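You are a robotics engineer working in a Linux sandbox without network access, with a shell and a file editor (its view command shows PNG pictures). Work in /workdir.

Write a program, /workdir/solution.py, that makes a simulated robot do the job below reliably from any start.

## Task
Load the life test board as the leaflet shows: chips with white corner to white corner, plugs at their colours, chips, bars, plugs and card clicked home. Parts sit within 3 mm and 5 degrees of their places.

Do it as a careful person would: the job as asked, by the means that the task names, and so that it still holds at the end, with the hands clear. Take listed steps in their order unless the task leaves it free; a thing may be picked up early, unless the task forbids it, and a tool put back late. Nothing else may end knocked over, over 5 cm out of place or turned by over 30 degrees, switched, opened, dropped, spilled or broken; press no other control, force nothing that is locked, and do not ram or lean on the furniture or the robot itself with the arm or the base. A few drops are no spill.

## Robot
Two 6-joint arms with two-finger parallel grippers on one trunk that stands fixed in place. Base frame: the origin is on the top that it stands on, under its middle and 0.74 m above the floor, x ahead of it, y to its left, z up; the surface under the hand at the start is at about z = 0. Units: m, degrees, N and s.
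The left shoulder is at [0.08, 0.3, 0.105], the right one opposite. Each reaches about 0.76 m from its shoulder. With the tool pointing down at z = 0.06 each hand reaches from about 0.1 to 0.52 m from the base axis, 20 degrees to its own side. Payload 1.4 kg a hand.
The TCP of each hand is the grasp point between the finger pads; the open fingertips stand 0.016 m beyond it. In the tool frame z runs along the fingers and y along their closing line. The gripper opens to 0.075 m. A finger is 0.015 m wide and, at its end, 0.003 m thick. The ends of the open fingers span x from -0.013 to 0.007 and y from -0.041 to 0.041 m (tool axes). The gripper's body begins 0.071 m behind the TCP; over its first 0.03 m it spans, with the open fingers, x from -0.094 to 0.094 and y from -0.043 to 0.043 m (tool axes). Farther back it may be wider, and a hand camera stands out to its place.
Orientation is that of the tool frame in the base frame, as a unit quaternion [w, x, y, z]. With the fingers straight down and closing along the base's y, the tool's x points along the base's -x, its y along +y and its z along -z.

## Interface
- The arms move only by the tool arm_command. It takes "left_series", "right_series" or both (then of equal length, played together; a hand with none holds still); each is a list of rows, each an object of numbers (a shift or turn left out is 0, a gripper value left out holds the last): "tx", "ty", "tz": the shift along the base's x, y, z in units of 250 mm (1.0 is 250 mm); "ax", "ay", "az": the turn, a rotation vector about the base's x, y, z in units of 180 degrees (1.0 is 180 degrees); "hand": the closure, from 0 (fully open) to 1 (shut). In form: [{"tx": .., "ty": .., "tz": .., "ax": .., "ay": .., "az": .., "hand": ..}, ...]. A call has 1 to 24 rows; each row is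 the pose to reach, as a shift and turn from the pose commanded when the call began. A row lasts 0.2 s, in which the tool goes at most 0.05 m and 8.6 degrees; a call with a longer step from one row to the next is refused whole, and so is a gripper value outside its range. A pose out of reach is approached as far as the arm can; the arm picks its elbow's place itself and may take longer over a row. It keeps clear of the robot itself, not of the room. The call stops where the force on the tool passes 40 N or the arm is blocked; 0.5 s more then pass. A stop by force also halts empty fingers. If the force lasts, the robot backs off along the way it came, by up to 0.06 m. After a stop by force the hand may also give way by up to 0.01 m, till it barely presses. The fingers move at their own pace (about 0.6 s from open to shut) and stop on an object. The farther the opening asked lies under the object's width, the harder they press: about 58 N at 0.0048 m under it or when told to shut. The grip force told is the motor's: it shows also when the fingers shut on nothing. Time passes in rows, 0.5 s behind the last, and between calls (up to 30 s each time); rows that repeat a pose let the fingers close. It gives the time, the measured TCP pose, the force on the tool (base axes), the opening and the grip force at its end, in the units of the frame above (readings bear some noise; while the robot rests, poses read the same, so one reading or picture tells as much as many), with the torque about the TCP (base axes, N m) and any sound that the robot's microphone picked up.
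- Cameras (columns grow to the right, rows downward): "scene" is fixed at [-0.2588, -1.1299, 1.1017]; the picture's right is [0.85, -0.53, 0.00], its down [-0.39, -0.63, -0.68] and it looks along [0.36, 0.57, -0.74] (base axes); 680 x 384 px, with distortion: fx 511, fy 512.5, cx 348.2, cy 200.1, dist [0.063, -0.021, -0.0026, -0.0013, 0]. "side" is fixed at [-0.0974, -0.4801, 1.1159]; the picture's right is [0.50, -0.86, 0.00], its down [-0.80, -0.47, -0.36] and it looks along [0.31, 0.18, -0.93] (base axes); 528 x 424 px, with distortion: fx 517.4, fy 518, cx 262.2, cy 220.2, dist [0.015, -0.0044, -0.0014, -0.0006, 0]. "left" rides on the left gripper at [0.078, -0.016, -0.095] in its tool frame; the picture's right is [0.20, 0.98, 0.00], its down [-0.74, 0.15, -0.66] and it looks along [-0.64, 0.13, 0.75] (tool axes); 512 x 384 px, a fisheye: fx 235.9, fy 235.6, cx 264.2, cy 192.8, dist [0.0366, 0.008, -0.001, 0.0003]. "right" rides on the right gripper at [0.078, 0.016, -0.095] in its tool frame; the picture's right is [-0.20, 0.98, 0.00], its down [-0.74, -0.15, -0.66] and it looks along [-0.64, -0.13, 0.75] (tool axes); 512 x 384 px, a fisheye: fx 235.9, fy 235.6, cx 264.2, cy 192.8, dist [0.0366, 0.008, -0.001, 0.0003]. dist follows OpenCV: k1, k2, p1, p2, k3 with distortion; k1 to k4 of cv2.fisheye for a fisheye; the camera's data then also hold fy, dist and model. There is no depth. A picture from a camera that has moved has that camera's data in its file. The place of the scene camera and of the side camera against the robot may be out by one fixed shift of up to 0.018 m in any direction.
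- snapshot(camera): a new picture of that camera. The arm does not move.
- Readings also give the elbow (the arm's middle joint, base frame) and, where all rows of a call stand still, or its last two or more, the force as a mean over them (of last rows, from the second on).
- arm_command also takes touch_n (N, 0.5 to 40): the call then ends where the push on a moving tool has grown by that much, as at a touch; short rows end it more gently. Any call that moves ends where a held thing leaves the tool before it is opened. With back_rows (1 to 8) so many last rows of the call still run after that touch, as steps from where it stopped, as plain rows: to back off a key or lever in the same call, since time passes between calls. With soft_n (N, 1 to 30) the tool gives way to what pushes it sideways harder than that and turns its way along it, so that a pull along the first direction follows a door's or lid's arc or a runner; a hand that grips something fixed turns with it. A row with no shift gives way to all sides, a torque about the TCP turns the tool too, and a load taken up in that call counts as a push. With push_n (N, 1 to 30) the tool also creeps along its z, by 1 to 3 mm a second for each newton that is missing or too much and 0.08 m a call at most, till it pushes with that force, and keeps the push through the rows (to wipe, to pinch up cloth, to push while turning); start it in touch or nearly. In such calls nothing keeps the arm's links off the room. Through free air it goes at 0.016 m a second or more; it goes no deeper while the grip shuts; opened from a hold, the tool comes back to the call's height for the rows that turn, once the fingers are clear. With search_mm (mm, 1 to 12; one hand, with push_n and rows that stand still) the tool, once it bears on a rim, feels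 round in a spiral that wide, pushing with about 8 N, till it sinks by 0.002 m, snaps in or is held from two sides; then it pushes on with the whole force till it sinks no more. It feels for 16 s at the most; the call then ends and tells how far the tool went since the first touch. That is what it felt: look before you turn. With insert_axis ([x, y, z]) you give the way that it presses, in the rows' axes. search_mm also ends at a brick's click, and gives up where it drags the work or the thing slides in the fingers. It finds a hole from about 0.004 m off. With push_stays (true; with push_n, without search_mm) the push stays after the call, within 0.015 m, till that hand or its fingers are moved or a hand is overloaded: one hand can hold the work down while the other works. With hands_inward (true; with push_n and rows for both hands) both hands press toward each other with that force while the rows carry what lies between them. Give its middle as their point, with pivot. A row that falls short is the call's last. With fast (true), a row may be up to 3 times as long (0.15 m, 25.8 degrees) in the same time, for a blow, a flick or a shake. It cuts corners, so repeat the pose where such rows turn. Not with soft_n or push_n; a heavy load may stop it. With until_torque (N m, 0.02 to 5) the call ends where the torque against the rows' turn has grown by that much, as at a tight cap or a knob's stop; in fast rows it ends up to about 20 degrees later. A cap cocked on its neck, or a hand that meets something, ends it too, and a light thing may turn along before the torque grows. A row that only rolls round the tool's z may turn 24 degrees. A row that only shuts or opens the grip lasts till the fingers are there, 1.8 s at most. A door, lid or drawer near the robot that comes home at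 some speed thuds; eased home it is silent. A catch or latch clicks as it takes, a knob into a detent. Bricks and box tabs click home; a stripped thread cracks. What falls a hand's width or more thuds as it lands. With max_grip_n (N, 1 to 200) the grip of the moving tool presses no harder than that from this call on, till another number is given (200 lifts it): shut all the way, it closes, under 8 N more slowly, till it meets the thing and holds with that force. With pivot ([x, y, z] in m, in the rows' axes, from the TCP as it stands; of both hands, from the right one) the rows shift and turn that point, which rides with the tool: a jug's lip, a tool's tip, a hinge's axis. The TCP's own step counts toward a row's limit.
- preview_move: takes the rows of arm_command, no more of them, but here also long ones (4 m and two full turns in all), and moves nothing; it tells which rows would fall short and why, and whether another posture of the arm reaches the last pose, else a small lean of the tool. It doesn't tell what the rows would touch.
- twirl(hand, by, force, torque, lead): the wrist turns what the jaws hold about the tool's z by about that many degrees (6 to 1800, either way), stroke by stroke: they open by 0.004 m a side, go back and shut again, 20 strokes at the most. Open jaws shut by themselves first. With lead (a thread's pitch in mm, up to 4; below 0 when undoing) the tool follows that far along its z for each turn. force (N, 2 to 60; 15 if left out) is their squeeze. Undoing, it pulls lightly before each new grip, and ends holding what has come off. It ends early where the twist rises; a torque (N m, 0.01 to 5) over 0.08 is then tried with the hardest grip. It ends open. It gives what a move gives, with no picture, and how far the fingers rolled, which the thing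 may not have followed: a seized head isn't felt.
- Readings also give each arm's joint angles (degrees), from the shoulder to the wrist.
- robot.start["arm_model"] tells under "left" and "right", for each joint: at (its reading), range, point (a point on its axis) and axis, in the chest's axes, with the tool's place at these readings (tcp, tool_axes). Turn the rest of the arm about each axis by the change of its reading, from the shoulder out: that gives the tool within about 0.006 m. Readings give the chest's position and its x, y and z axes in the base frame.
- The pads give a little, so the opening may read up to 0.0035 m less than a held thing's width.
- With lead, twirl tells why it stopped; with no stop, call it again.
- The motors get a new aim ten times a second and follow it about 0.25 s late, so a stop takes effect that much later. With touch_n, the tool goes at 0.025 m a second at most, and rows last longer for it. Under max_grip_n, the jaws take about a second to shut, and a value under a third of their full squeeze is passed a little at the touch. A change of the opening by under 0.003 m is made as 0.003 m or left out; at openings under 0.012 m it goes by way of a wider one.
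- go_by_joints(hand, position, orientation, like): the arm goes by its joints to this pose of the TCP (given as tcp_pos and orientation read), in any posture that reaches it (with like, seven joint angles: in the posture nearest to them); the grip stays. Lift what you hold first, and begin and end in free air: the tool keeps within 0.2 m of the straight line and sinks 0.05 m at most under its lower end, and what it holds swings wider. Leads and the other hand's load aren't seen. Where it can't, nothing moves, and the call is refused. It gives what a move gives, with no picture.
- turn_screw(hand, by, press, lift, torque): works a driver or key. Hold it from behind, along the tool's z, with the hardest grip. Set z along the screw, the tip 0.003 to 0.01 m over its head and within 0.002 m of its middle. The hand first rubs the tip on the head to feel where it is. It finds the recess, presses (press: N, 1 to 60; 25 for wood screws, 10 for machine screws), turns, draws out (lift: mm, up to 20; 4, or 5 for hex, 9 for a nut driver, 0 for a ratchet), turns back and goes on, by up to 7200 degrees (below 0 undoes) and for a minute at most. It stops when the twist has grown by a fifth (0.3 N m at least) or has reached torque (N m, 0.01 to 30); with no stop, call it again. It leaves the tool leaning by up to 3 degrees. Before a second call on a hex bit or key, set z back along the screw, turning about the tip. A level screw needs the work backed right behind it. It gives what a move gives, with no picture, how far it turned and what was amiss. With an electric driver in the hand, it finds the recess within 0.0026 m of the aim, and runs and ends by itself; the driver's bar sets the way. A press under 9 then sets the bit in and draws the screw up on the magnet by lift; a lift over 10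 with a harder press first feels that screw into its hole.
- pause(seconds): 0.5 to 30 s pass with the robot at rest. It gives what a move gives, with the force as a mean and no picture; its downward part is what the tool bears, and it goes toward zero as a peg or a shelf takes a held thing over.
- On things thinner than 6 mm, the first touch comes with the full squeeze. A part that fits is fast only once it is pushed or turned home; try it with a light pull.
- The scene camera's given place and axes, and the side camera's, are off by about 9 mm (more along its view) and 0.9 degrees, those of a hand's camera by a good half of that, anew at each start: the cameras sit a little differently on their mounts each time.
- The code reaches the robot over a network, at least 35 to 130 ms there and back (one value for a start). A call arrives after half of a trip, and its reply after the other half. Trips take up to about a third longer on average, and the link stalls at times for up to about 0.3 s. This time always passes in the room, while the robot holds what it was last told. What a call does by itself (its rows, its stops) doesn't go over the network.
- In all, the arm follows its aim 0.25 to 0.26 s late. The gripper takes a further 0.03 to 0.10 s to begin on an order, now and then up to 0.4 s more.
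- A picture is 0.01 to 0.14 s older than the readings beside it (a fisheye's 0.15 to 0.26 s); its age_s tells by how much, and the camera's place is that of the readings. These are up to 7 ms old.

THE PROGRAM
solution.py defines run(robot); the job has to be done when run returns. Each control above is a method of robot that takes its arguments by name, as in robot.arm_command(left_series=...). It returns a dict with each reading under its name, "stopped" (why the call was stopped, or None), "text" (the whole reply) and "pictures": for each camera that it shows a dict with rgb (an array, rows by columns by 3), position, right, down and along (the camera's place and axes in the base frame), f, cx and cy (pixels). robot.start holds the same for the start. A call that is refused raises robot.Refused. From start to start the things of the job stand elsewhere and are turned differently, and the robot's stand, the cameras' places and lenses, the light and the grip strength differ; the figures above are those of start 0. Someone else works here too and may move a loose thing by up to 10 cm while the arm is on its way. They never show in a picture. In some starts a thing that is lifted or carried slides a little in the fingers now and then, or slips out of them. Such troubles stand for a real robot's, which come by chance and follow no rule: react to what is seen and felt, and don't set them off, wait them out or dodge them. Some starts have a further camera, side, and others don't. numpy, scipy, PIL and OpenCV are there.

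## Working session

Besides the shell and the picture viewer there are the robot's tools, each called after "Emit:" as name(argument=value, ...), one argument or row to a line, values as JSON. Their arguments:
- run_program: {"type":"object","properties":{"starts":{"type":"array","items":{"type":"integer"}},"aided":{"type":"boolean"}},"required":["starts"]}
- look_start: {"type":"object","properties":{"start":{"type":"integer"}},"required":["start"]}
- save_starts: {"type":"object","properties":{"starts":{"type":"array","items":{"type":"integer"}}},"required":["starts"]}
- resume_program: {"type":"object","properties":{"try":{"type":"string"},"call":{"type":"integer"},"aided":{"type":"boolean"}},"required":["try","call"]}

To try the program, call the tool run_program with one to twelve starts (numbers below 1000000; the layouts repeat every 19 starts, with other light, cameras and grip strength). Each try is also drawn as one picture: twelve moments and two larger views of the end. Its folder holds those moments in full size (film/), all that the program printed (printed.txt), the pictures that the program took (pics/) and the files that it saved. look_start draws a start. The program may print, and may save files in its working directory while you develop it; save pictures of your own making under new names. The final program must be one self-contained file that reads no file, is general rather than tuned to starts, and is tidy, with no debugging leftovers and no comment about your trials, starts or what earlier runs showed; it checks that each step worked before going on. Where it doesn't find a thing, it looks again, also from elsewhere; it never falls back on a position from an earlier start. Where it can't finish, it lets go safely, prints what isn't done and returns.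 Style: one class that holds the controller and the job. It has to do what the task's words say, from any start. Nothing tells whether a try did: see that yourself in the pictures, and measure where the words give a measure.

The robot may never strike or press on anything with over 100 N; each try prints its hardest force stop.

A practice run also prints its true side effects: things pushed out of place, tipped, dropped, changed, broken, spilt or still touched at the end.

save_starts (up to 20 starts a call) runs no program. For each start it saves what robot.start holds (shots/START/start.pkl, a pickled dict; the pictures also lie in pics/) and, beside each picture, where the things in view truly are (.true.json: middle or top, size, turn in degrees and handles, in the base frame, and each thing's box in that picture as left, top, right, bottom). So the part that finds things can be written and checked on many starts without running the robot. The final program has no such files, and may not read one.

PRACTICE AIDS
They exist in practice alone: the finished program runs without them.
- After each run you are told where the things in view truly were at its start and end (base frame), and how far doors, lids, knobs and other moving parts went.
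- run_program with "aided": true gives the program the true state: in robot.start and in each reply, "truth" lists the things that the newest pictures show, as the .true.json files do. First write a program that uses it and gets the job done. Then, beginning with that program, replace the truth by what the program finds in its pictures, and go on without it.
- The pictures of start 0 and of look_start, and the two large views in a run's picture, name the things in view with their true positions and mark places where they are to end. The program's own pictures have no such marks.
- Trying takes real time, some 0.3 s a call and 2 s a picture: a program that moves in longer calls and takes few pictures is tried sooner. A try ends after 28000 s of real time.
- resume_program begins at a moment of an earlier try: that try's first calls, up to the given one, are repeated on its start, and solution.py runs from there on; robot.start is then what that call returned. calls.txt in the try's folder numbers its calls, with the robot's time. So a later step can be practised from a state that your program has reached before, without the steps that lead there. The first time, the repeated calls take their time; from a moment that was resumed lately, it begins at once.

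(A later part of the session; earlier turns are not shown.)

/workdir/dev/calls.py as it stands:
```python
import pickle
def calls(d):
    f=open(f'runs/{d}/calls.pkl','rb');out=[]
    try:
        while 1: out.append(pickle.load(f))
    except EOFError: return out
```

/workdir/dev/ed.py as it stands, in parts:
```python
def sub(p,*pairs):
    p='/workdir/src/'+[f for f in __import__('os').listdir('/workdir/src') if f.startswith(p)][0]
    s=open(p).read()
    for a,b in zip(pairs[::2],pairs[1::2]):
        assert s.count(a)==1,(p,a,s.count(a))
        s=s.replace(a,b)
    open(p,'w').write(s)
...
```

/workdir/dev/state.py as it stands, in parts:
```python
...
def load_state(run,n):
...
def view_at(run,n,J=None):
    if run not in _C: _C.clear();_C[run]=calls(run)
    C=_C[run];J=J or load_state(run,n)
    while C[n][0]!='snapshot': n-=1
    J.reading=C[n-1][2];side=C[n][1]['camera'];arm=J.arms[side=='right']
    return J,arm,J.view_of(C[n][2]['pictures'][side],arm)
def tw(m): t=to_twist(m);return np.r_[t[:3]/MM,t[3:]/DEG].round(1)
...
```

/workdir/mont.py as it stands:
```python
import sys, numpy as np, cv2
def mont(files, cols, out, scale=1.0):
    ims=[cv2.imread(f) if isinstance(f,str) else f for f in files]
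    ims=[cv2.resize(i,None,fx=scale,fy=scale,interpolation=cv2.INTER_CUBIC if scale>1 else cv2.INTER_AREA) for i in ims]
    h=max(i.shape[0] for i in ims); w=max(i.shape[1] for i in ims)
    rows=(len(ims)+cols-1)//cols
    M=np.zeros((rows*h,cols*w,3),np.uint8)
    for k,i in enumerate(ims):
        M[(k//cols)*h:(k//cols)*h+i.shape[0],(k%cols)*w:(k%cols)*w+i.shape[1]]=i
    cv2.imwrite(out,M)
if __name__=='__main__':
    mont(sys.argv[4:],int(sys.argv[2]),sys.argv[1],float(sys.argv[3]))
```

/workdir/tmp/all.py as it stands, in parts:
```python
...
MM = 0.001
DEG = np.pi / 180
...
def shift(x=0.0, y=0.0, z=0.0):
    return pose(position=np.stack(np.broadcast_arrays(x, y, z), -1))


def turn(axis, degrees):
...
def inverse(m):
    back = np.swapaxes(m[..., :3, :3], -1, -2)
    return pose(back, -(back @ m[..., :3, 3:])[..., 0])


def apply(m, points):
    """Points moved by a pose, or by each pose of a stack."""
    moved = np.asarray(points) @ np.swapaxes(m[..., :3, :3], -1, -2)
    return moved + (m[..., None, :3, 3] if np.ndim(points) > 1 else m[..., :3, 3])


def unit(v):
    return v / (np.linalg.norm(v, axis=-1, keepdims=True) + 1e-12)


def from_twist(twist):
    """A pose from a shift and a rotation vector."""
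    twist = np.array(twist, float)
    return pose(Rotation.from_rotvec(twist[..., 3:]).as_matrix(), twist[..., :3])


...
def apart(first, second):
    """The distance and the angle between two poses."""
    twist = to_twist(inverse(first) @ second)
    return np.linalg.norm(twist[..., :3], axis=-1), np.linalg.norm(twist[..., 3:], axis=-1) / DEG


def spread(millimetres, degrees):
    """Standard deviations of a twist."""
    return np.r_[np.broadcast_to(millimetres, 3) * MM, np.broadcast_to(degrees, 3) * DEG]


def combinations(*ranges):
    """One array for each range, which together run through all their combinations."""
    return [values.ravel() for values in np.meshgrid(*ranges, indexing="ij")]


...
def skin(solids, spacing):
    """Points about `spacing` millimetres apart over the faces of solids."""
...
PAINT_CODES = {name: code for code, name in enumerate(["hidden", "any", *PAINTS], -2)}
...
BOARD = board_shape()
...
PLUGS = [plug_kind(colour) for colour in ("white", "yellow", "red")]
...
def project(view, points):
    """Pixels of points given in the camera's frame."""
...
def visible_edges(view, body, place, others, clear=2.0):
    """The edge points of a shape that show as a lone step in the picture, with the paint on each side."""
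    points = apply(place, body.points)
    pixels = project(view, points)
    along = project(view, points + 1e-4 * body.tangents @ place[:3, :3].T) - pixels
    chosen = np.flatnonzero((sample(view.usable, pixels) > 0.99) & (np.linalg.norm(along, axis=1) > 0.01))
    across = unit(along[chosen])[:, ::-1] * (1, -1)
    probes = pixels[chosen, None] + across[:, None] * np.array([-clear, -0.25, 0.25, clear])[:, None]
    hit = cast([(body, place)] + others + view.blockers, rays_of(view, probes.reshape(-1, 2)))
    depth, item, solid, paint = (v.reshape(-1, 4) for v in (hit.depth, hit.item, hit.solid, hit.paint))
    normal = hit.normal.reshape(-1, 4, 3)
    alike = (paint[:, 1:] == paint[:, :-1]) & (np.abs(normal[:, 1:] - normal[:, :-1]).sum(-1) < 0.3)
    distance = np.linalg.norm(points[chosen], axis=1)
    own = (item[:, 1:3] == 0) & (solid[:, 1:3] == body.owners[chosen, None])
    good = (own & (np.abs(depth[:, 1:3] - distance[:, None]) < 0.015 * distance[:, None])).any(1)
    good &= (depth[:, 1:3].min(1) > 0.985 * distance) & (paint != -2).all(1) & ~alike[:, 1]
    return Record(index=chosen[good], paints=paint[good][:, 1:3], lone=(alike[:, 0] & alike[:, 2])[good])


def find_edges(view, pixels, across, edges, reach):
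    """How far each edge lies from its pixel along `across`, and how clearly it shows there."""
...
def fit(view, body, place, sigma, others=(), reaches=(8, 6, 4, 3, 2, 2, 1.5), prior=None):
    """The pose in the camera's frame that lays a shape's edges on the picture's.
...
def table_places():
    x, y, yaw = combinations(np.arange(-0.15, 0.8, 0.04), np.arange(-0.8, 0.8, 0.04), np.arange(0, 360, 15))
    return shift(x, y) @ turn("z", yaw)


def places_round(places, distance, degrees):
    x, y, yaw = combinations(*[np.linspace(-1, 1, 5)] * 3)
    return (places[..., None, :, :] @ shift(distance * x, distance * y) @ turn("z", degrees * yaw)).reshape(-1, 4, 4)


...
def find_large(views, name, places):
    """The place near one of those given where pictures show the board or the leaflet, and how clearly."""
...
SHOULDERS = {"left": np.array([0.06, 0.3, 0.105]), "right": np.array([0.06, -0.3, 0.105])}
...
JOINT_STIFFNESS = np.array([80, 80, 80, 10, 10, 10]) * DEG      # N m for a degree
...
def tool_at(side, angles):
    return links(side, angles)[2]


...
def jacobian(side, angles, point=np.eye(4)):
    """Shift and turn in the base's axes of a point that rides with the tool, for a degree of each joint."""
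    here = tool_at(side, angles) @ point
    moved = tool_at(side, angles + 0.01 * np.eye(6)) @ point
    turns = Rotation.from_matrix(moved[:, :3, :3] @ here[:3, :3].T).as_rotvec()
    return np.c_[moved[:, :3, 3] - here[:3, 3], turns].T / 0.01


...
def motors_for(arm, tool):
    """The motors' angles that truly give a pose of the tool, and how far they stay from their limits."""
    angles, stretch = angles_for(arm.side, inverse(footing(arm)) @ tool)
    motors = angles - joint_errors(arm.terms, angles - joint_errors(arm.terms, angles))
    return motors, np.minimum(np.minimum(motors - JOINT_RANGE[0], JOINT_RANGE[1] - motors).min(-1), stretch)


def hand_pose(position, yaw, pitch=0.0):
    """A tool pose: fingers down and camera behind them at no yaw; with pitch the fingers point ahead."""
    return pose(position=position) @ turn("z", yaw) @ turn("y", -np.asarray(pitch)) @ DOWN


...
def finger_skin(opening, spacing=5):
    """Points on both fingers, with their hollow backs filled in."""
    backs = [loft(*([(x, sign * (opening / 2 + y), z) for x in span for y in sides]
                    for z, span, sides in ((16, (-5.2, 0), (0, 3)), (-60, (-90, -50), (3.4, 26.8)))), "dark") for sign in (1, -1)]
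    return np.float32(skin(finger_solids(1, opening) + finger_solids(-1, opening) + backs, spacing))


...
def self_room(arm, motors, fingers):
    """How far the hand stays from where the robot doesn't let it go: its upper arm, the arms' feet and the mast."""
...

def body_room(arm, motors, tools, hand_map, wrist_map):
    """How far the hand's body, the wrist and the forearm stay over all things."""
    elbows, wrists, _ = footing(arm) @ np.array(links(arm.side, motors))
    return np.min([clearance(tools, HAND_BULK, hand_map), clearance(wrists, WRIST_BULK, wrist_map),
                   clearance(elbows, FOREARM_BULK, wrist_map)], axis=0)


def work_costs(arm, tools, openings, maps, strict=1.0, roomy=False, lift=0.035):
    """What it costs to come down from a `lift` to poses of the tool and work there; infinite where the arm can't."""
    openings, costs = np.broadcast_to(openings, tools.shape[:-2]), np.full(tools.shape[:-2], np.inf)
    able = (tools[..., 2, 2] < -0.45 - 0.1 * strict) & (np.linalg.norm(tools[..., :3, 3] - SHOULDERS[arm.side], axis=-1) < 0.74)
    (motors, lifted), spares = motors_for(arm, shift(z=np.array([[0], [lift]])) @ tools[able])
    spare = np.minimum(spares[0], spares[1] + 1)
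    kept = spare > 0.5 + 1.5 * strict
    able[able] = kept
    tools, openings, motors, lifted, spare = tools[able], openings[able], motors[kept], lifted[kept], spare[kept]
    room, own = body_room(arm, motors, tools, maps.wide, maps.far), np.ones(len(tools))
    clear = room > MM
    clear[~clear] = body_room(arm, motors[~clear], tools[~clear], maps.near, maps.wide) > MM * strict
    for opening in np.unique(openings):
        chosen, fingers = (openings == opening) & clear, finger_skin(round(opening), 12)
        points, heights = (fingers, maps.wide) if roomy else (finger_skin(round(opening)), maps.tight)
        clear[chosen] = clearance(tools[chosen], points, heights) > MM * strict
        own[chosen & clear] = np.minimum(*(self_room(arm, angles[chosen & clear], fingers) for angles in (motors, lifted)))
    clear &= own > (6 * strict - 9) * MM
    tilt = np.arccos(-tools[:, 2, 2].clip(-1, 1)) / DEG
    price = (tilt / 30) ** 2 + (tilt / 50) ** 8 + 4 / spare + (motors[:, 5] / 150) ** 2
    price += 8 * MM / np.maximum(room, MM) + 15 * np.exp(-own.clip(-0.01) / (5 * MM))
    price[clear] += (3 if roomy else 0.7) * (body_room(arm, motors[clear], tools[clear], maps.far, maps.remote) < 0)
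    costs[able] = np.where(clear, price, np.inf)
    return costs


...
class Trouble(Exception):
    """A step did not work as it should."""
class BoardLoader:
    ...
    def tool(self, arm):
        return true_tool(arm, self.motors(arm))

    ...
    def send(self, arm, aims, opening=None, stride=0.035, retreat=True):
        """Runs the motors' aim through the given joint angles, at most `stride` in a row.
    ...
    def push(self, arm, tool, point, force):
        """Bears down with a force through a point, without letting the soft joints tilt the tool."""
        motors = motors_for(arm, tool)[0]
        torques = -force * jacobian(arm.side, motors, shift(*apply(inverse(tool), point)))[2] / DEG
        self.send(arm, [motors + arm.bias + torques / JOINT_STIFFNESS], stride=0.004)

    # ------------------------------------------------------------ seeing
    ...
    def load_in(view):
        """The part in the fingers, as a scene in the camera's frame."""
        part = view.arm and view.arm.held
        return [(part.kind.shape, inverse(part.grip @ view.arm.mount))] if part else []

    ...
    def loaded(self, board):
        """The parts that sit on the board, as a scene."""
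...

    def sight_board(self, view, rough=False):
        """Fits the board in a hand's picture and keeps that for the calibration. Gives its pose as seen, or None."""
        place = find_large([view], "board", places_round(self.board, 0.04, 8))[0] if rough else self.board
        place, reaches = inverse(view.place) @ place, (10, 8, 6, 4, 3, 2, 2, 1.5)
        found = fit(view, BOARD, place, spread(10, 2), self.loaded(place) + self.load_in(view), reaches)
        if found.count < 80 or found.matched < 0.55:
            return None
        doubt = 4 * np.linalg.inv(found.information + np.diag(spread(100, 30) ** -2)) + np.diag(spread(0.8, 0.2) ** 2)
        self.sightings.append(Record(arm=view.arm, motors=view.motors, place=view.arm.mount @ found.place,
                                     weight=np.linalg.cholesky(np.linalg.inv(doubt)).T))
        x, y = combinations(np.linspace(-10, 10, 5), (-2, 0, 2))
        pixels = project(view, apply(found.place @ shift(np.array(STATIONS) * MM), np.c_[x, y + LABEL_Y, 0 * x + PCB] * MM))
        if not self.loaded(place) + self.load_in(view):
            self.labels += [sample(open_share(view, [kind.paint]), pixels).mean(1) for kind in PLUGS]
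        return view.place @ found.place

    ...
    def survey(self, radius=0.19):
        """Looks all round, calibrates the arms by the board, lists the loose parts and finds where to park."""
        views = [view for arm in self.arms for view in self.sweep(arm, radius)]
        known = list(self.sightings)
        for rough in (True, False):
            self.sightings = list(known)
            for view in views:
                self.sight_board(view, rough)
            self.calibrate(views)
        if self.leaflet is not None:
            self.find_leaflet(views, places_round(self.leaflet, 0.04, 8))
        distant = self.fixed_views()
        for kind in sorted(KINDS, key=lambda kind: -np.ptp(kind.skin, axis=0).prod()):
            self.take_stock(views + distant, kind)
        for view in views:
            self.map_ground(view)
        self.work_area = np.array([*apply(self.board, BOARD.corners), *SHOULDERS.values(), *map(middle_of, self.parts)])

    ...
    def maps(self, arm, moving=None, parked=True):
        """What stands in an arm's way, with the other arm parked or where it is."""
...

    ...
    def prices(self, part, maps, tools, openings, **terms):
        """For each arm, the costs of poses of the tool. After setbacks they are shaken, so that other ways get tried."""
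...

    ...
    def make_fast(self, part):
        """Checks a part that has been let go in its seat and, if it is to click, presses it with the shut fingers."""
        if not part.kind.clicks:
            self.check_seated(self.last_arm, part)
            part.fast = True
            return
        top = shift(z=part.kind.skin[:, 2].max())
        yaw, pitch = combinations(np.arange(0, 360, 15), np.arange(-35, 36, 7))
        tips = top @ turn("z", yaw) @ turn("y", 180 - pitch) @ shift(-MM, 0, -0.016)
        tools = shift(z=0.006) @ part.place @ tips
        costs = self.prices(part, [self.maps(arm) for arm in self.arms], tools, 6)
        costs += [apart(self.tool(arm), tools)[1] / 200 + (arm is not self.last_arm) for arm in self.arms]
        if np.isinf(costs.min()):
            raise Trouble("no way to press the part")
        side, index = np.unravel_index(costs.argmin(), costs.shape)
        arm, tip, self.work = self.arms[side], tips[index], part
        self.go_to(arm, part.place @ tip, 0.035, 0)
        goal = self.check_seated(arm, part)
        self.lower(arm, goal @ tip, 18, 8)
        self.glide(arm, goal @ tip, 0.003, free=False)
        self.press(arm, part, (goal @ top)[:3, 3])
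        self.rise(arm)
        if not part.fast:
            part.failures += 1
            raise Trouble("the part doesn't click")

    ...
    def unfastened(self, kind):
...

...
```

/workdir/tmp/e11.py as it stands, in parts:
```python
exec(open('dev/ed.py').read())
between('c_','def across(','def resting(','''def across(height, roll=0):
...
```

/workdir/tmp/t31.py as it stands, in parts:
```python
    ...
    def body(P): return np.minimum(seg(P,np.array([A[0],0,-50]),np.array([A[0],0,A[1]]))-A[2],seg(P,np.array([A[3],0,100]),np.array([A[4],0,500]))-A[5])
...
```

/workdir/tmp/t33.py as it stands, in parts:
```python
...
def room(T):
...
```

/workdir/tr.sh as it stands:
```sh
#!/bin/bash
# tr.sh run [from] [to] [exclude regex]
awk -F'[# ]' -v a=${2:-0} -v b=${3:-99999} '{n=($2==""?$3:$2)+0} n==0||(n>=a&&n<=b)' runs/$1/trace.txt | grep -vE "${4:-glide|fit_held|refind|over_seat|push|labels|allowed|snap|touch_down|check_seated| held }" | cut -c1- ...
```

View /workdir/tmp/o.png

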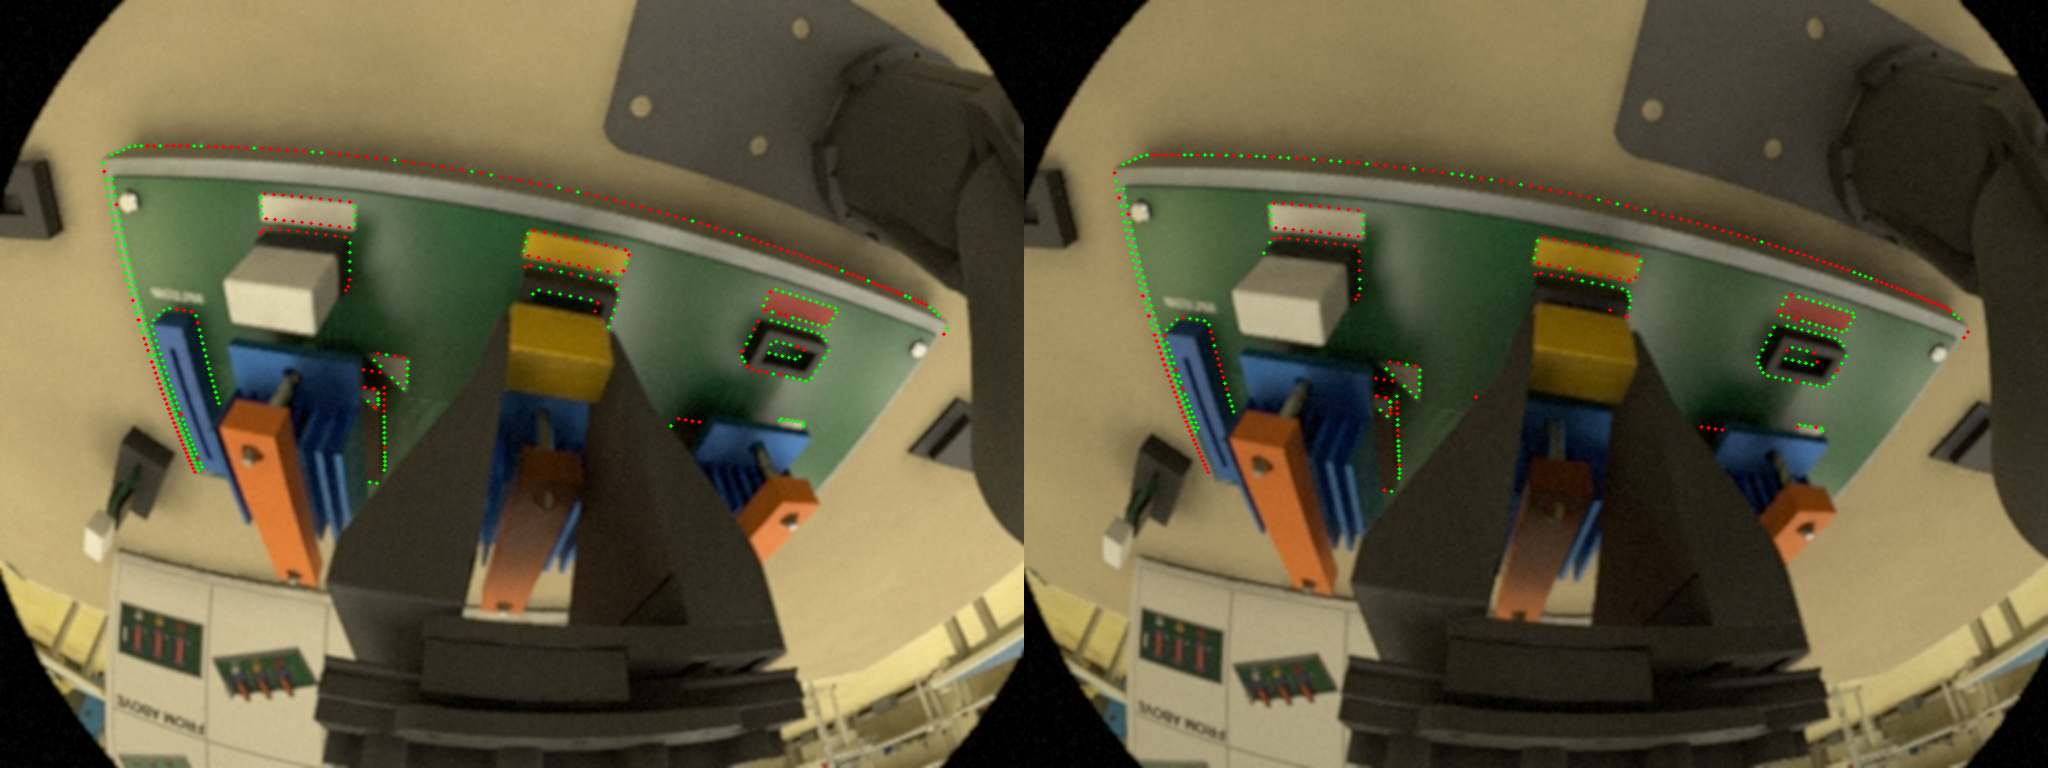

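```bash
cd /workdir; cat > tmp/y2.py <<'E'
exec(open('pre.py').read()); exec(open('dev/state.py').read())
run=sys.argv[1];ims=[]
for n in map(int,sys.argv[2:]):
    J,arm,v=view_at(run,n)
    place=inverse(v.place)@J.board
    oth=J.loaded(place)+J.load_in(v)
    f=fit(v,BOARD,place,spread(10,2),oth,(10,8,6,4,3,2,2,1.5))
    e=f.edges;tell=e.lone&(e.paints[:,0]!=e.paints[:,1])
    sc=6
    im=cv2.resize((255*(v.rgb[:,:,::-1]/255)**.8).astype(np.uint8),None,fx=sc,fy=sc,interpolation=cv2.INTER_CUBIC)
    for u,p,w,t in zip(project(v,apply(f.place,BOARD.points[e.index])),f.pixels,f.weights,tell):
        if t:
            cv2.circle(im,tuple(int(t) for t in np.round(((u+.5)*sc-.5)*16)),24,(255,0,255),-1,cv2.LINE_AA,4)
            if w>.1: cv2.circle(im,tuple(int(t) for t in np.round(((p+.5)*sc-.5)*16)),24,(255,255,0),-1,cv2.LINE_AA,4)
    ims.append(im[60*sc:200*sc,110*sc:440*sc])
cv2.imwrite('tmp/o.png',np.vstack(ims[:2]))
E
python tmp/y2.py 031_start128 592
```

```text
(no output)
```

View /workdir/tmp/o.png

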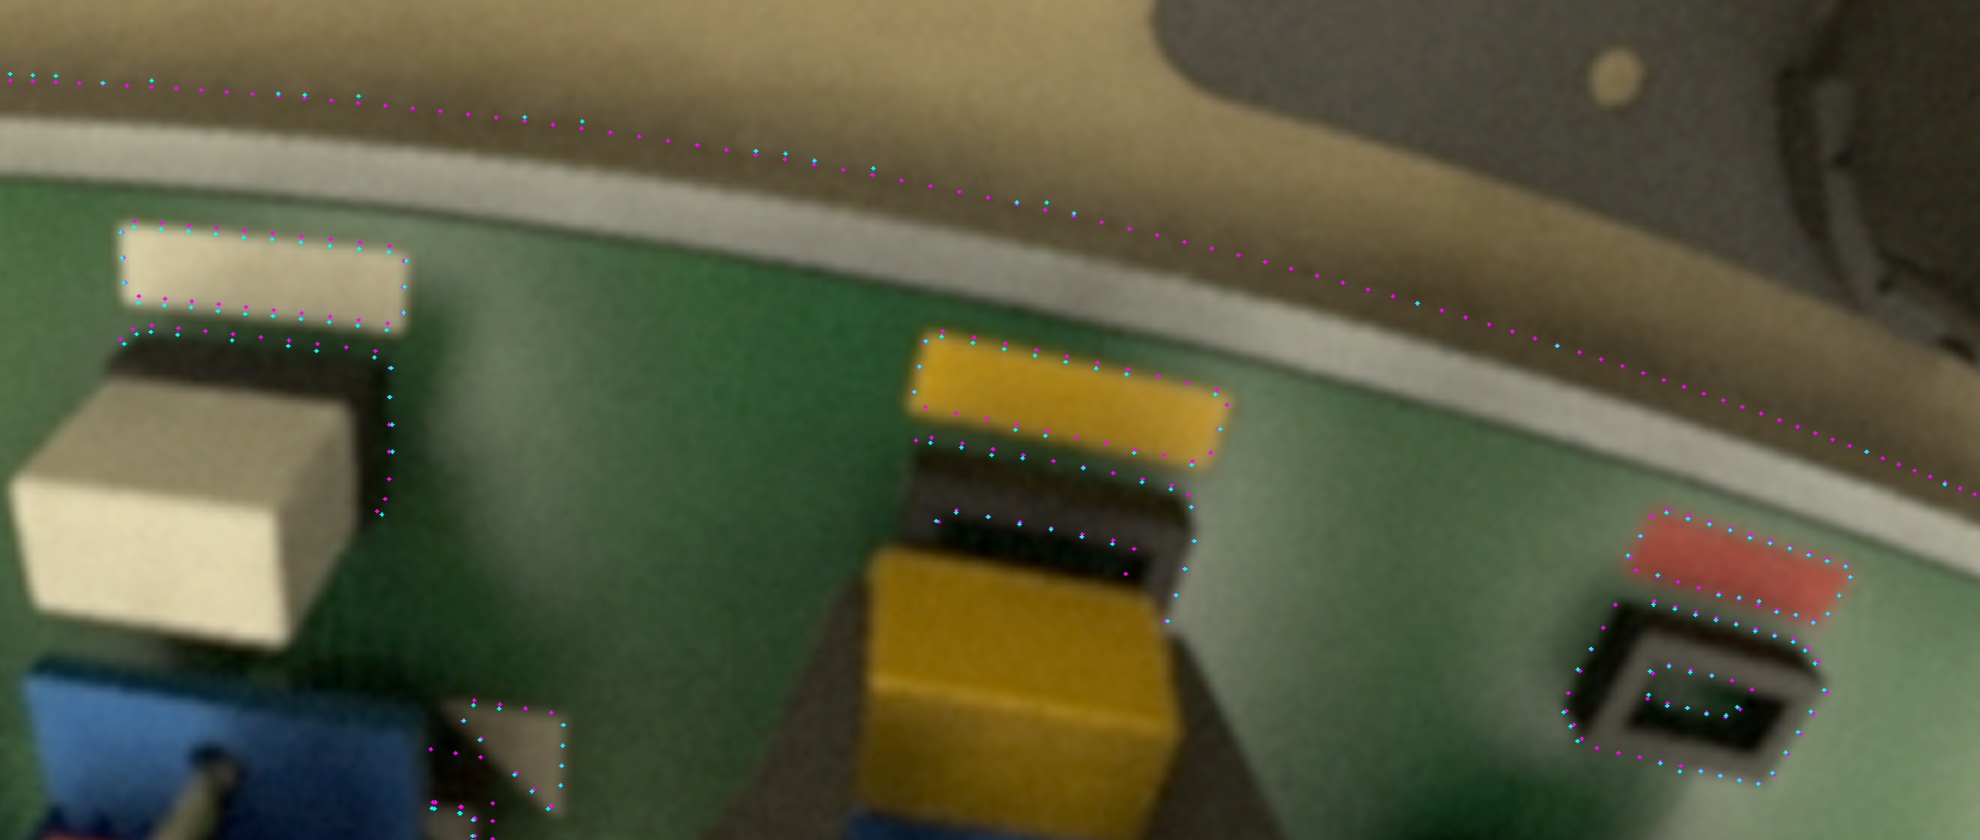

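```bash
cd /workdir; cat > tmp/y3.py <<'E'
exec(open('pre.py').read()); exec(open('dev/state.py').read())
import copy,collections
B2=copy.copy(BOARD);m=BOARD.owners>0
B2.points,B2.tangents,B2.owners=BOARD.points[m],BOARD.tangents[m],BOARD.owners[m]
G=collections.defaultdict(list);names=list(PAINT_CODES)
for run in sys.argv[1:]:
    ns=[int(l.split()[0][1:]) for l in open(f'runs/{run}/trace.txt') if ' over_seat ' in l][::4]
    for n in ns:
        J,arm,v=view_at(run,n)
        place=inverse(v.place)@J.board
        oth=J.loaded(place)+J.load_in(v)
        f=fit(v,B2,place,spread(10,2),oth,(6,4,3,2,2,1.5))
        place=f.place;e=visible_edges(v,BOARD,place,oth)
        local,tg=BOARD.points[e.index],BOARD.tangents[e.index]
        px=project(v,apply(place,local))
        moved=np.stack([project(v,apply(place,local+1e-5*k))-px for k in np.eye(3)],-1)/1e-5
        ac=unit(np.einsum("nij,nj->ni",moved,tg))[:,::-1]*(1,-1)
        off,w=find_edges(v,px,ac,e,2)
        sl=np.einsum("ni,nij->nj",ac,moved)
        own=BOARD.owners[e.index]
        for o in (0,1):
          for ax,sg in ((0,-1),(0,1),(1,-1),(1,1)):
            for top in (0,1):
              for same in (0,1):
                k=(own==o)&(np.abs(tg[:,1-ax])>.9)&(np.sign(local[:,ax])==sg)&((local[:,2]>(.01 if o==0 else .017))==top)&(w>.3)&((e.paints[:,0]==e.paints[:,1])==same)
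                if k.sum()>10: G[o,'xy'[ax],sg,top,same].append((np.median(off[k]*np.sign(sl[k,ax]*sg)),np.median(off[k]/sl[k,ax]*sg)/MM))
for k in sorted(G):
    a=np.array(G[k]);print(k,len(a),'px',np.median(a[:,0]).round(2),a[:,0].std().round(2),'mm',np.median(a[:,1]).round(2))
E
python tmp/y3.py 031_start128 031_start114 031_start116 031_start129 031_start117
```

```text
(0, 'x', -1, 1, 0) 40 px -0.21 0.15 mm -0.19
(0, 'x', 1, 1, 0) 43 px -0.51 0.13 mm -0.54
(0, 'y', -1, 0, 0) 15 px 1.21 0.13 mm 0.91
(0, 'y', -1, 1, 0) 78 px -0.19 0.25 mm -0.11
(0, 'y', -1, 1, 1) 19 px 0.95 0.26 mm 0.69
(0, 'y', 1, 1, 0) 65 px -0.31 0.24 mm -0.38
(1, 'x', -1, 1, 0) 48 px -0.01 0.04 mm -0.01
(1, 'x', 1, 1, 0) 51 px -0.02 0.04 mm -0.02
(1, 'y', -1, 0, 0) 23 px 0.11 0.13 mm 0.07
(1, 'y', -1, 1, 0) 80 px -0.02 0.04 mm -0.01
(1, 'y', 1, 0, 0) 2 px 0.0 0.05 mm 0.0
(1, 'y', 1, 1, 0) 73 px -0.03 0.04 mm -0.03
```

```bash
cd /workdir; cat > tmp/y4.py <<'E'
exec(open('pre.py').read()); exec(open('dev/state.py').read())
import copy,collections
B2=copy.copy(BOARD);m=BOARD.owners>0
B2.points,B2.tangents,B2.owners=BOARD.points[m],BOARD.tangents[m],BOARD.owners[m]
for run in sys.argv[1:]:
    ns=[int(l.split()[0][1:]) for l in open(f'runs/{run}/trace.txt') if ' over_seat ' in l][::3]+[int(l.split()[0][1:]) for l in open(f'runs/{run}/trace.txt') if "isn't seen" in l]
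    R=[]
    for n in ns:
        J,arm,v=view_at(run,n)
        place=inverse(v.place)@J.board
        oth=J.loaded(place)+J.load_in(v)
        f=[fit(v,B,place,spread(10,2),oth,(10,8,6,4,3,2,2,1.5)) for B in (BOARD,B2)]
        g=fit(v,B2,place@from_twist(spread((4,-4,3),1)),spread(10,2),oth,(10,8,6,4,3,2,2,1.5))
        h=fit(v,B2,place@turn('z',180),spread(10,2),oth,(10,8,6,4,3,2,2,1.5))
        at=shift(*(inverse(arm.mount@place))[:2,3],.02)
        R.append([n,f[0].count,f[0].matched,f[1].count,f[1].matched,apart(f[0].place@at,f[1].place@at)[0]/MM,apart(g.place@at,f[1].place@at)[0]/MM,h.matched])
    R=np.array(R);print(run);print(np.percentile(R[:,1:],[0,10,50,90,100],axis=0).round(2))
E
python tmp/y4.py 031_start128 031_start114 031_start116 031_start129 031_start117
```

```text
031_start128
[[ 312.      0.46  209.      0.78    0.01    0.      0.3 ]
 [ 385.6     0.52  320.      0.8     0.05    0.      0.33]
 [ 532.      0.72  389.      0.84    0.36    0.01    0.4 ]
 [ 788.2     0.87  656.      0.88    0.9     0.02    0.52]
 [1004.      0.91  820.      0.95    1.04    0.04    0.64]]
031_start114
[[ 260.      0.74  168.      0.85    0.02    0.      0.28]
 [ 333.4     0.78  255.8     0.87    0.06    0.      0.41]
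 [ 555.      0.87  440.      0.89    0.15    0.      0.56]
 [ 941.      0.9   781.      0.93    0.7     0.04    0.69]
 [1083.      0.92  912.      0.95    0.88    8.24    0.77]]
031_start116
[[249.     0.54 179.     0.8    0.02   0.     0.29]
 [281.7    0.78 220.4    0.81   0.06   0.     0.39]
 [621.     0.83 527.     0.84   0.1    0.01   0.46]
 [804.6    0.87 674.7    0.88   0.42   0.05   0.66]
 [985.     0.88 829.     0.94   1.05   8.26   0.72]]
031_start129
[[ 177.      0.61  128.      0.76    0.02    0.      0.23]
 [ 186.8     0.7   130.8     0.83    0.09    0.      0.36]
 [ 625.      0.87  491.      0.89    0.27    0.01    0.49]
 [ 891.6     0.93  763.2     0.92    0.66    0.05    0.7 ]
 [1136.      0.94  939.      0.93    0.83    0.11    0.78]]
031_start117
[[198.     0.6  151.     0.79   0.02   0.     0.32]
 [208.7    0.77 158.5    0.83   0.07   0.     0.37]
 [457.5    0.85 401.     0.89   0.16   0.01   0.5 ]
 [740.3    0.9  653.6    0.93   0.56   1.38   0.64]
 [972.     0.93 825.     0.94   1.16  14.59   0.7 ]]
```

```bash
cd /workdir; ls shots | wc -l; W=200 ./tr.sh 031_start129 725 806 "glide free|refind|labels"
```

```text
19
#725 t980 glide touch off [0.2 -0.9 -1.3] rot [0. 0.1 0.] F [1.1, 1.6, -1.5]
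#725 t980 plan red plug (225,-105,0,y180) price 12.0 right skew0 open24 w14 tilt 34>34 to (139,280,18,y-90) seat
#736 t996 glide touch off [0.7 0.1 0.4] rot [0.2 -0.2 -0.1] F [-0.3, 0.1, 2.0]
#738 t999 glide touch off [0.8 -1. -2.5] rot [0.1 0. 0.1] F [-0.3, 0.2, -1.5]
#740 t1000 fit_held [-0.7 0.1 1.1 -0.1 -0.1 -0.] w13.0 m0.87
#740 t1000 plan red plug (227,-102,0,y-179) price 9.5 right held w14 tilt 35>35 to (139,280,18,y-90) seat
#743 t1010 fit_held [0.1 -0.1 1.6 -0.4 -0.1 -0.2] w13.0 m0.85
#743 t1010 over_seat [4.9 2.6 57.4 -0. 0.2 -1.] m0.85
#747 t1014 fit_held [-0.2 0. 2. 0. 1.2 -0.2] w13.0 m0.68
#747 t1014 over_seat [1. 0.2 8.7 0.3 0.3 -0.3] m0.68
#750 t1018 glide touch off [-1.2 5. 8.] rot [-0.4 -1.8 -0.] F [0.3, 5.7, 2.6]
#752 t1019 fit_held [-0.6 0.2 1.3 -0.1 -0.5 0.1] w13.0 m0.75
#752 t1019 over_seat [-3.4 0.2 7.9 -0.6 0.1 0.6] m0.75
#752 t1019 touch_down red plug RIM [-3.4 0.1 -0.1 -0.6 0.1 0.6]
#753 t1020 glide touch off [-0.6 0.2 1.3] rot [-0. -0.1 -0.1] F [-0.7, -2.0, -1.6]
#755 t1021 fit_held [-0.6 0.2 1.3 -0.1 -0.5 0.1] w13.0 m0.72
#755 t1021 over_seat [-3.4 0.1 18.6 -0.2 0.2 0.7] m0.72
#758 t1025 glide touch off [-1.2 1.4 7.5] rot [-0.1 -0.8 -0.3] F [0.2, 2.2, 1.5]
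#760 t1026 fit_held [-0.6 0.2 1.3 -0.1 -0.5 0.1] w13.0 m0.67
#760 t1026 over_seat [-1.3 0.5 7. -0.3 0.7 0.2] m0.67
#760 t1026 touch_down red plug [0. 0. 0.] [-1.4 0.5 -1. -0.3 0.7 0.2]
#761 t1027 glide touch off [1.1 -1.3 -3.5] rot [-0.1 0.2 0.] F [-0.5, -2.1, -0.7]
#763 t1028 fit_held [-0.6 0.2 1.3 -0.1 -0.5 0.1] w13.0 m0.87
#763 t1028 over_seat [-0.2 0.2 12.3 -0.4 0.6 0.3] m0.87
#766 t1032 glide touch off [-0.6 1.6 4.7] rot [-0.1 -0.6 0.2] F [0.9, -0.4, 5.4]
#768 t1034 fit_held [-0.6 0.2 1.3 -0.1 -0.5 0.1] w13.0 m0.80
#768 t1034 over_seat [-1.4 0.4 5.6 -0. 0.6 -0.1] m0.80
#768 t1034 touch_down red plug [0.6 -0.3 0.] [-1.5 0.4 -2.4 -0. 0.6 -0.1]
#769 t1035 glide touch off [-0.3 1.2 7.2] rot [-0.1 -0.6 -0.] F [0.3, -1.0, 6.5]
#771 t1036 fit_held [-0.6 0.2 1.3 -0.1 -0.5 0.1] w13.0 m0.85
#771 t1036 over_seat [-1.3 0.4 5.5 -0.2 0.6 -0.1] m0.85
#772 t1040 push 10N off [-0.8 -1.5 -2.6] F [0.2, -0.9, 8.8]
 #773 arm_command {'right hand out of reach, approached as far as the arm can': "row 12 (row 12: the arm would meet the robot's body; short by 0.007 m and 1.0 degrees)"}
#776 t1046 push 0N off [0.9 0. -1.3] F [-0.8, -2.5, 1.1]
#778 t1049 glide touch off [1.5 -1.1 0.2] rot [0.1 -0.2 0.1] F [-1.2, -6.4, -1.7]
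#782 t1052 check_seated red plug [-1.9 0.8 2.3 -3. 1.3 0.1] m0.86
#785 t1056 glide touch off [0.3 -0.4 6.5] rot [0.2 -0.1 0.1] F [0.4, 1.7, 7.2]
#786 t1060 push 10N off [0.3 -1.6 -2.1] F [-0.6, 0.8, 9.1]
 #787 arm_command {'right hand out of reach, approached as far as the arm can': "row 6 (row 6: the arm would meet the robot's body; short by 0.005 m and 1.0 degrees)"}
 #788 arm_command {'right hand out of reach, approached as far as the arm can': "row 3 (row 3: the arm would meet the robot's body; short by 0.007 m and 1.0 degrees)"}
#790 t1064 push 0N off [1.4 -0.2 1.9] F [0.7, 4.3, 1.7]
#791 t1066 glide touch off [1. 0.7 0.3] rot [0. -0.4 0.] F [-0.4, -5.8, -2.2]
#791 TROUBLE Trouble("the part doesn't click") < load step make_fast
#794 t1068 check_seated red plug [-2.2 0.7 0.7 -0.8 5.9 0.1] m0.90
#797 t1071 glide touch off [-1.6 0.4 5.4] rot [0. -0.3 -0.] F [1.9, 5.6, 2.5]
#798 t1076 push 10N off [-0.8 -2.8 -3.7] F [-0.2, 0.5, 8.9]
 #799 arm_command {'right hand out of reach, approached as far as the arm can': "row 7 (row 7: the arm would meet the robot's body; short by 0.006 m and 1.0 degrees)"}
#802 t1081 push 0N off [0.2 -1.9 0.5] F [-0.6, -1.4, 0.0]
#803 t1082 glide touch off [0.3 0.4 1.9] rot [0. -0.4 0.] F [-1.5, -4.7, -0.7]
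#803 TROUBLE Trouble("the part doesn't click") < load step make_fast
#806 TROUBLE Trouble("the part doesn't sit in its seat") < load step make_fast check_seated
END cpu 170 MB 378 missing [0, 0, 0, 0, 0, 1, 1]
```

```bash
cd /workdir; cat > tmp/y5.py <<'E'
exec(open('pre.py').read()); exec(open('dev/state.py').read())
J=load_state('031_start129',917);arm=J.arms[1]
b=np.array(arm.barred);arm.barred=[]
print(self_room(arm,b+arm.bias,finger_skin(0))/MM);print(tool_at('right',b+arm.bias)[:,:3,3]);print(b)
J=load_state('031_start129',778);self=J
part=J.unfastened(PLUGS[2])[0]
top = shift(z=part.kind.skin[:, 2].max())
yaw, pitch = combinations(np.arange(0, 360, 15), np.arange(-49, 50, 7))
tips = top @ turn("z", yaw) @ turn("y", 180 - pitch) @ shift(-MM, 0, -0.016)
tools = shift(z=0.006) @ part.place @ tips
costs = self.prices(part, [self.maps(arm) for arm in self.arms], tools, 6)
for s,i in sorted(zip(*np.nonzero(np.isfinite(costs))),key=lambda k:costs[k]):
    arm=J.arms[s];m=motors_for(arm,tools[i])[0]
    tq=-jacobian(arm.side,m,shift(MM,0,.016))[2]/DEG/JOINT_STIFFNESS
    print(arm.side,yaw[i],pitch[i],costs[s,i].round(1),(self_room(arm,m+np.outer([0,10,20,30],tq),finger_skin(0))/MM).round(),m.round())
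E
python tmp/y5.py
```

```text
[ 3.95   5.7    6.181 10.655  8.775  6.821]
[[ 0.133  0.203 -0.028]
 [ 0.131  0.219  0.   ]
 [ 0.13   0.218 -0.002]
 [ 0.135  0.216 -0.016]
 [ 0.134  0.204 -0.016]
 [ 0.134  0.204 -0.016]]
[[80.602 56.198 56.658 52.716 84.302 -6.704]
 [82.645 55.963 50.948 55.388 92.791  7.352]
 [82.491 56.438 50.492 56.078 92.254  7.42 ]
 [80.687 54.706 57.028 49.887 84.474 -6.645]
 [80.425 56.208 53.844 55.571 84.064 -6.662]
 [80.699 56.935 52.475 56.832 84.942 -6.952]]
right 180 35 3.5 [   31.    18. -1000.    -3.] [81. 50. 50. 45. 83. -7.]
right 165 35 4.1 [36.  7. -3. -2.] [82. 50. 50. 45. 93.  7.]
right 165 42 4.3 [35.  7. -3. -1.] [83. 41. 68. 29. 94.  7.]
left 15 -14 4.4 [ 8. 14. 13. 13.] [-45. -22. 139.  76.  83.  33.]
right 150 42 4.6 [29. -8. -6. -1.] [ 85.  44.  63.  34. 105.  20.]
left 15 -21 4.9 [14. 14. 14. 17.] [-49. -14. 137.  77.  81.  29.]
right 165 49 5.1 [33. 10. -3. 16.] [83. 36. 81. 14. 95.  6.]
right 210 42 5.5 [39. 27.  1. -3.] [ 76.  50.  51.  45.  60. -35.]
right 150 49 5.5 [21. -5. -6. -6.] [ 86.  38.  76.  19. 108.  19.]
right 195 42 6.1 [37. 24. -1. -1.] [ 78.  44.  63.  34.  71. -20.]
right 180 42 6.7 [33. 20.  0.  1.] [80. 42. 68. 29. 82. -6.]
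left 0 -21 7.7 [ 6. 12. 21. 22.] [-57. -18. 140.  77.  79.  35.]
left 15 -7 9.8 [3. 4. 5. 9.] [-41. -29. 141.  76.  86.  38.]
left 30 -14 10.6 [3. 2. 2. 4.] [-38. -19. 137.  76.  85.  26.]
left 0 -14 10.7 [ 3.  4.  8. 16.] [-53. -25. 141.  77.  82.  41.]
left 30 -7 10.9 [ 3.  1. -1. -2.] [-34. -26. 139.  75.  87.  29.]
left 345 -7 12.3 [  2.  -4.  -9. -13.] [-52. -36. 144.  78.  85.  56.]
right 135 42 12.8 [ 14. -12.  -6.  -6.] [ 88.  50.  51.  45. 115.  35.]
left 30 -21 13.3 [ 2.  3.  7. 14.] [-40. -11. 135.  77.  83.  23.]
left 150 -21 14.1 [2. 6. 6. 6.] [ 27. -17. 140.  78. 100. -28.]
left 345 0 14.9 [  3.  -3. -10. -17.] [-42. -41. 144.  79.  90.  67.]
right 135 49 15.1 [ 12. -12.  -6.  -6.] [ 89.  44.  66.  31. 120.  34.]
left 345 -14 16.8 [ 1. -2. -4.  0.] [-60. -30. 143.  78.  81.  48.]
left 0 -7 16.9 [ 0. -2. -4. -3.] [-47. -32. 142.  77.  85.  47.]
left 30 0 17.9 [ 2.  0. -3. -6.] [-30. -34. 141.  74.  90.  34.]
left 345 -21 18.8 [ 0.  1.  6. 19.] [-66. -23. 143.  78.  77.  41.]
left 0 0 22.3 [ -1.  -7. -12. -18.] [-39. -38. 143.  77.  90.  55.]
left 15 0 25.4 [ -2.  -6.  -9. -11.] [-34. -36. 142.  76.  90.  44.]
```

```bash
cd /workdir; cat dev/ed.py; python - <<'E'
exec(open('dev/ed.py').read())
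sub('f_','''def hand_pose(''','''def bearing_down(arm, tool, point, force):
    """The motors' aim that presses down through a point without letting the soft joints tilt the tool."""
    motors = motors_for(arm, tool)[0]
    torques = -jacobian(arm.side, motors, shift(*apply(inverse(tool), point)))[2] / DEG
    return motors + np.multiply.outer(force, torques / JOINT_STIFFNESS)


def hand_pose(''')
sub('m_','''        """Bears down with a force through a point, without letting the soft joints tilt the tool."""
        motors = motors_for(arm, tool)[0]
        torques = -force * jacobian(arm.side, motors, shift(*apply(inverse(tool), point)))[2] / DEG
        self.send(arm, [motors + arm.bias + torques / JOINT_STIFFNESS], stride=0.004)
''','''        self.send(arm, [bearing_down(arm, tool, point, force) + arm.bias], stride=0.004)
''')
sub('g_','''def body_room(''','''def crowding(room):
    """The price of coming close to the robot's own body."""
    return 15 * np.exp(-room.clip(-0.01) / (5 * MM))


def body_room(''','''15 * np.exp(-own.clip(-0.01) / (5 * MM))
    price[clear]''','''crowding(own)
    price[clear]''')
sub('p_','''        if np.isinf(costs.min()):
            raise Trouble("no way''','''        for side, index in np.argwhere(np.isfinite(costs)):
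            aims = bearing_down(self.arms[side], tools[index], (part.place @ top)[:3, 3], (10, 20, 30))
            costs[side, index] += crowding(self_room(self.arms[side], aims, finger_skin(0))).mean()
        if np.isinf(costs.min()):
            raise Trouble("no way''')
sub('d_','''    return Record(index=chosen[good], paints=paint[good][:, 1:3], lone=(alike[:, 0] & alike[:, 2])[good])''',
'''    rounded = (own & (paint[:, 1:3] == PAINT_CODES["metal"])).any(1)
    return Record(index=chosen[good], paints=paint[good][:, 1:3], lone=(alike[:, 0] & alike[:, 2] & ~rounded)[good])''',
'''that show as a lone step in the picture, with the paint on each side."""''','''that show in the picture, with the paint on each side. Sharp steps are `lone`."""''')
E
cat > tmp/y6.py <<'E'
exec(open('pre.py').read()); exec(open('dev/state.py').read())
for run in sys.argv[1:]:
    C=calls(run);n0=int([l for l in open(f'runs/{run}/trace.txt') if ' survey ' in l][0].split()[0][1:])
    J=load_state(run,10);first=J.board;views=[view_at(run,n,J)[2] for n in range(1,n0) if C[n][0]=='snapshot' and C[n][1]['camera'] in SHOULDERS]
    t=time.time()
    r=[[find_large([v],'board',places_round(first@turn('z',a),.04,8))[1] for v in views] for a in (0,180)]
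    print(run,tw(first)[[0,1,5]],np.sum(r,1),np.maximum(r,0).sum(1),time.time()-t);print(np.round(r,2))
    t=time.time();print([find_large(views,'board',places_round(first@turn('z',a),.04,8))[1] for a in (0,180)],time.time()-t)
    t=time.time();p,s=find_large(views,'board',table_places());print(tw(p)[[0,1,5]],s,time.time()-t)
E
python tmp/y6.py 031_start125 031_start128 031_start114
```

```text
def sub(p,*pairs):
    p='/workdir/src/'+[f for f in __import__('os').listdir('/workdir/src') if f.startswith(p)][0]
    s=open(p).read()
    for a,b in zip(pairs[::2],pairs[1::2]):
        assert s.count(a)==1,(p,a,s.count(a))
        s=s.replace(a,b)
    open(p,'w').write(s)
def between(p,a,b,new):
    p='/workdir/src/'+[f for f in __import__('os').listdir('/workdir/src') if f.startswith(p)][0]
    s=open(p).read();i=s.index(a);j=s.index(b,i) if b else len(s)
    open(p,'w').write(s[:i]+new+s[j:])
031_start125 [173.7 208.   99.4] [4.07  8.163] [4.07  8.163] 3.4940693378448486
[[0.2  0.27 0.22 0.42 0.27 0.37 0.41 0.18 0.07 0.   0.   0.33 0.28 0.31 0.33 0.12 0.27 0.   0.   0.   0.   0.  ]
 [0.44 0.59 0.42 0.82 0.64 0.71 0.52 0.18 0.02 0.   0.   0.75 0.65 0.65 0.75 0.35 0.69 0.01 0.   0.   0.   0.  ]]
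[2.547849410143121, 4.918928094409439] 3.43670392036438
[195.  200.  -92.8] 4.885918424003843 3.7585160732269287
031_start128 [193.8 203.8 -90. ] [7.892 4.366] [7.892 4.366] 2.900432825088501
[[0.47 0.61 0.33 0.81 0.61 0.75 0.61 0.22 0.04 0.   0.   0.63 0.64 0.72 0.74 0.26 0.43 0.01 0.   0.   0.   0.  ]
 [0.25 0.33 0.26 0.44 0.32 0.4  0.46 0.22 0.12 0.   0.   0.32 0.29 0.34 0.33 0.1  0.19 0.   0.   0.   0.   0.  ]]
[5.2865172476631255, 2.6830765259510465] 2.902423620223999
[193.8 208.8 -92.4] 5.286926882839495 3.8912839889526367
031_start114 [ 246.3 -355.   -90. ] [6.858 4.085] [6.858 4.085] 2.7675626277923584
[[0.31 0.27 0.27 0.1  0.   0.27 0.   0.   0.   0.   0.   0.48 0.68 0.53 0.84 0.27 0.55 0.79 0.73 0.5  0.27 0.  ]
 [0.35 0.21 0.28 0.08 0.   0.17 0.   0.   0.   0.   0.   0.19 0.33 0.32 0.42 0.22 0.39 0.46 0.36 0.23 0.08 0.  ]]
[4.5505078541892034, 1.9131195333791884] 2.6859078407287598
[ 233.8 -343.7  -90. ] 4.5505078541892034 3.4289047718048096
```

```bash
cd /workdir; python - <<'E'
exec(open('dev/ed.py').read())
sub('n_','''        known = list(self.sightings)
        for rough''','''        known = list(self.sightings)
        if not known:
            self.board = find_large(views, "board", table_places())[0]
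        for rough''','found.count < 80 or found.matched < 0.55','found.count < 70 or found.matched < 0.62')
E
cat > tmp/y4.py <<'E'
exec(open('pre.py').read()); exec(open('dev/state.py').read())
for run in sys.argv[1:]:
    ns=[int(l.split()[0][1:]) for l in open(f'runs/{run}/trace.txt') if ' over_seat ' in l or ' check_seated ' in l][::2]+[int(l.split()[0][1:]) for l in open(f'runs/{run}/trace.txt') if "isn't seen" in l]
    R=[]
    for n in ns:
        J,arm,v=view_at(run,n)
        place=inverse(v.place)@J.board
        oth=J.loaded(place)+J.load_in(v)
        f=fit(v,BOARD,place,spread(10,2),oth,(10,8,6,4,3,2,2,1.5))
        g=fit(v,BOARD,place@from_twist(spread((4,-4,3),1)*np.random.choice([-1,1],6)),spread(10,2),oth,(10,8,6,4,3,2,2,1.5))
        at=shift(*(inverse(arm.mount@place))[:2,3],.02)
        R.append([n,f.count,f.matched,apart(g.place@at,f.place@at)[0]/MM,apart(place@at,f.place@at)[0]/MM])
        if R[-1][3]>.5: print('  off',np.round(R[-1],2),g.count,round(g.matched,2))
    R=np.array(R);print(run,np.percentile(R[:,1:],[0,50,100],axis=0).round(2).T.tolist())
E
python tmp/y4.py 031_start128 031_start114 031_start116 031_start129 031_start117 030_start100 030_start105 030_start107
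```

```text
031_start128 [[197.0, 390.0, 825.0], [0.77, 0.84, 0.94], [0.0, 0.01, 0.04], [0.37, 0.82, 4.97]]
031_start114 [[189.0, 461.0, 913.0], [0.85, 0.9, 0.96], [0.0, 0.0, 0.04], [0.35, 0.99, 2.38]]
031_start116 [[166.0, 525.5, 822.0], [0.78, 0.85, 0.96], [0.0, 0.01, 0.08], [0.32, 1.17, 2.67]]
  off [908.    95.     0.81   0.69   1.23] 96 0.82
031_start129 [[94.0, 392.0, 938.0], [0.63, 0.88, 0.94], [0.0, 0.01, 0.69], [0.13, 1.23, 4.68]]
031_start117 [[159.0, 394.0, 826.0], [0.76, 0.88, 0.93], [0.0, 0.01, 0.12], [0.2, 0.98, 2.98]]
030_start100 [[137.0, 392.0, 854.0], [0.75, 0.89, 0.96], [0.0, 0.01, 0.12], [0.24, 1.84, 3.25]]
030_start105 [[222.0, 464.0, 857.0], [0.84, 0.9, 0.94], [0.0, 0.0, 0.04], [0.36, 1.16, 3.06]]
030_start107 [[215.0, 401.0, 800.0], [0.78, 0.89, 0.96], [0.0, 0.01, 0.05], [0.4, 1.5, 2.85]]
```

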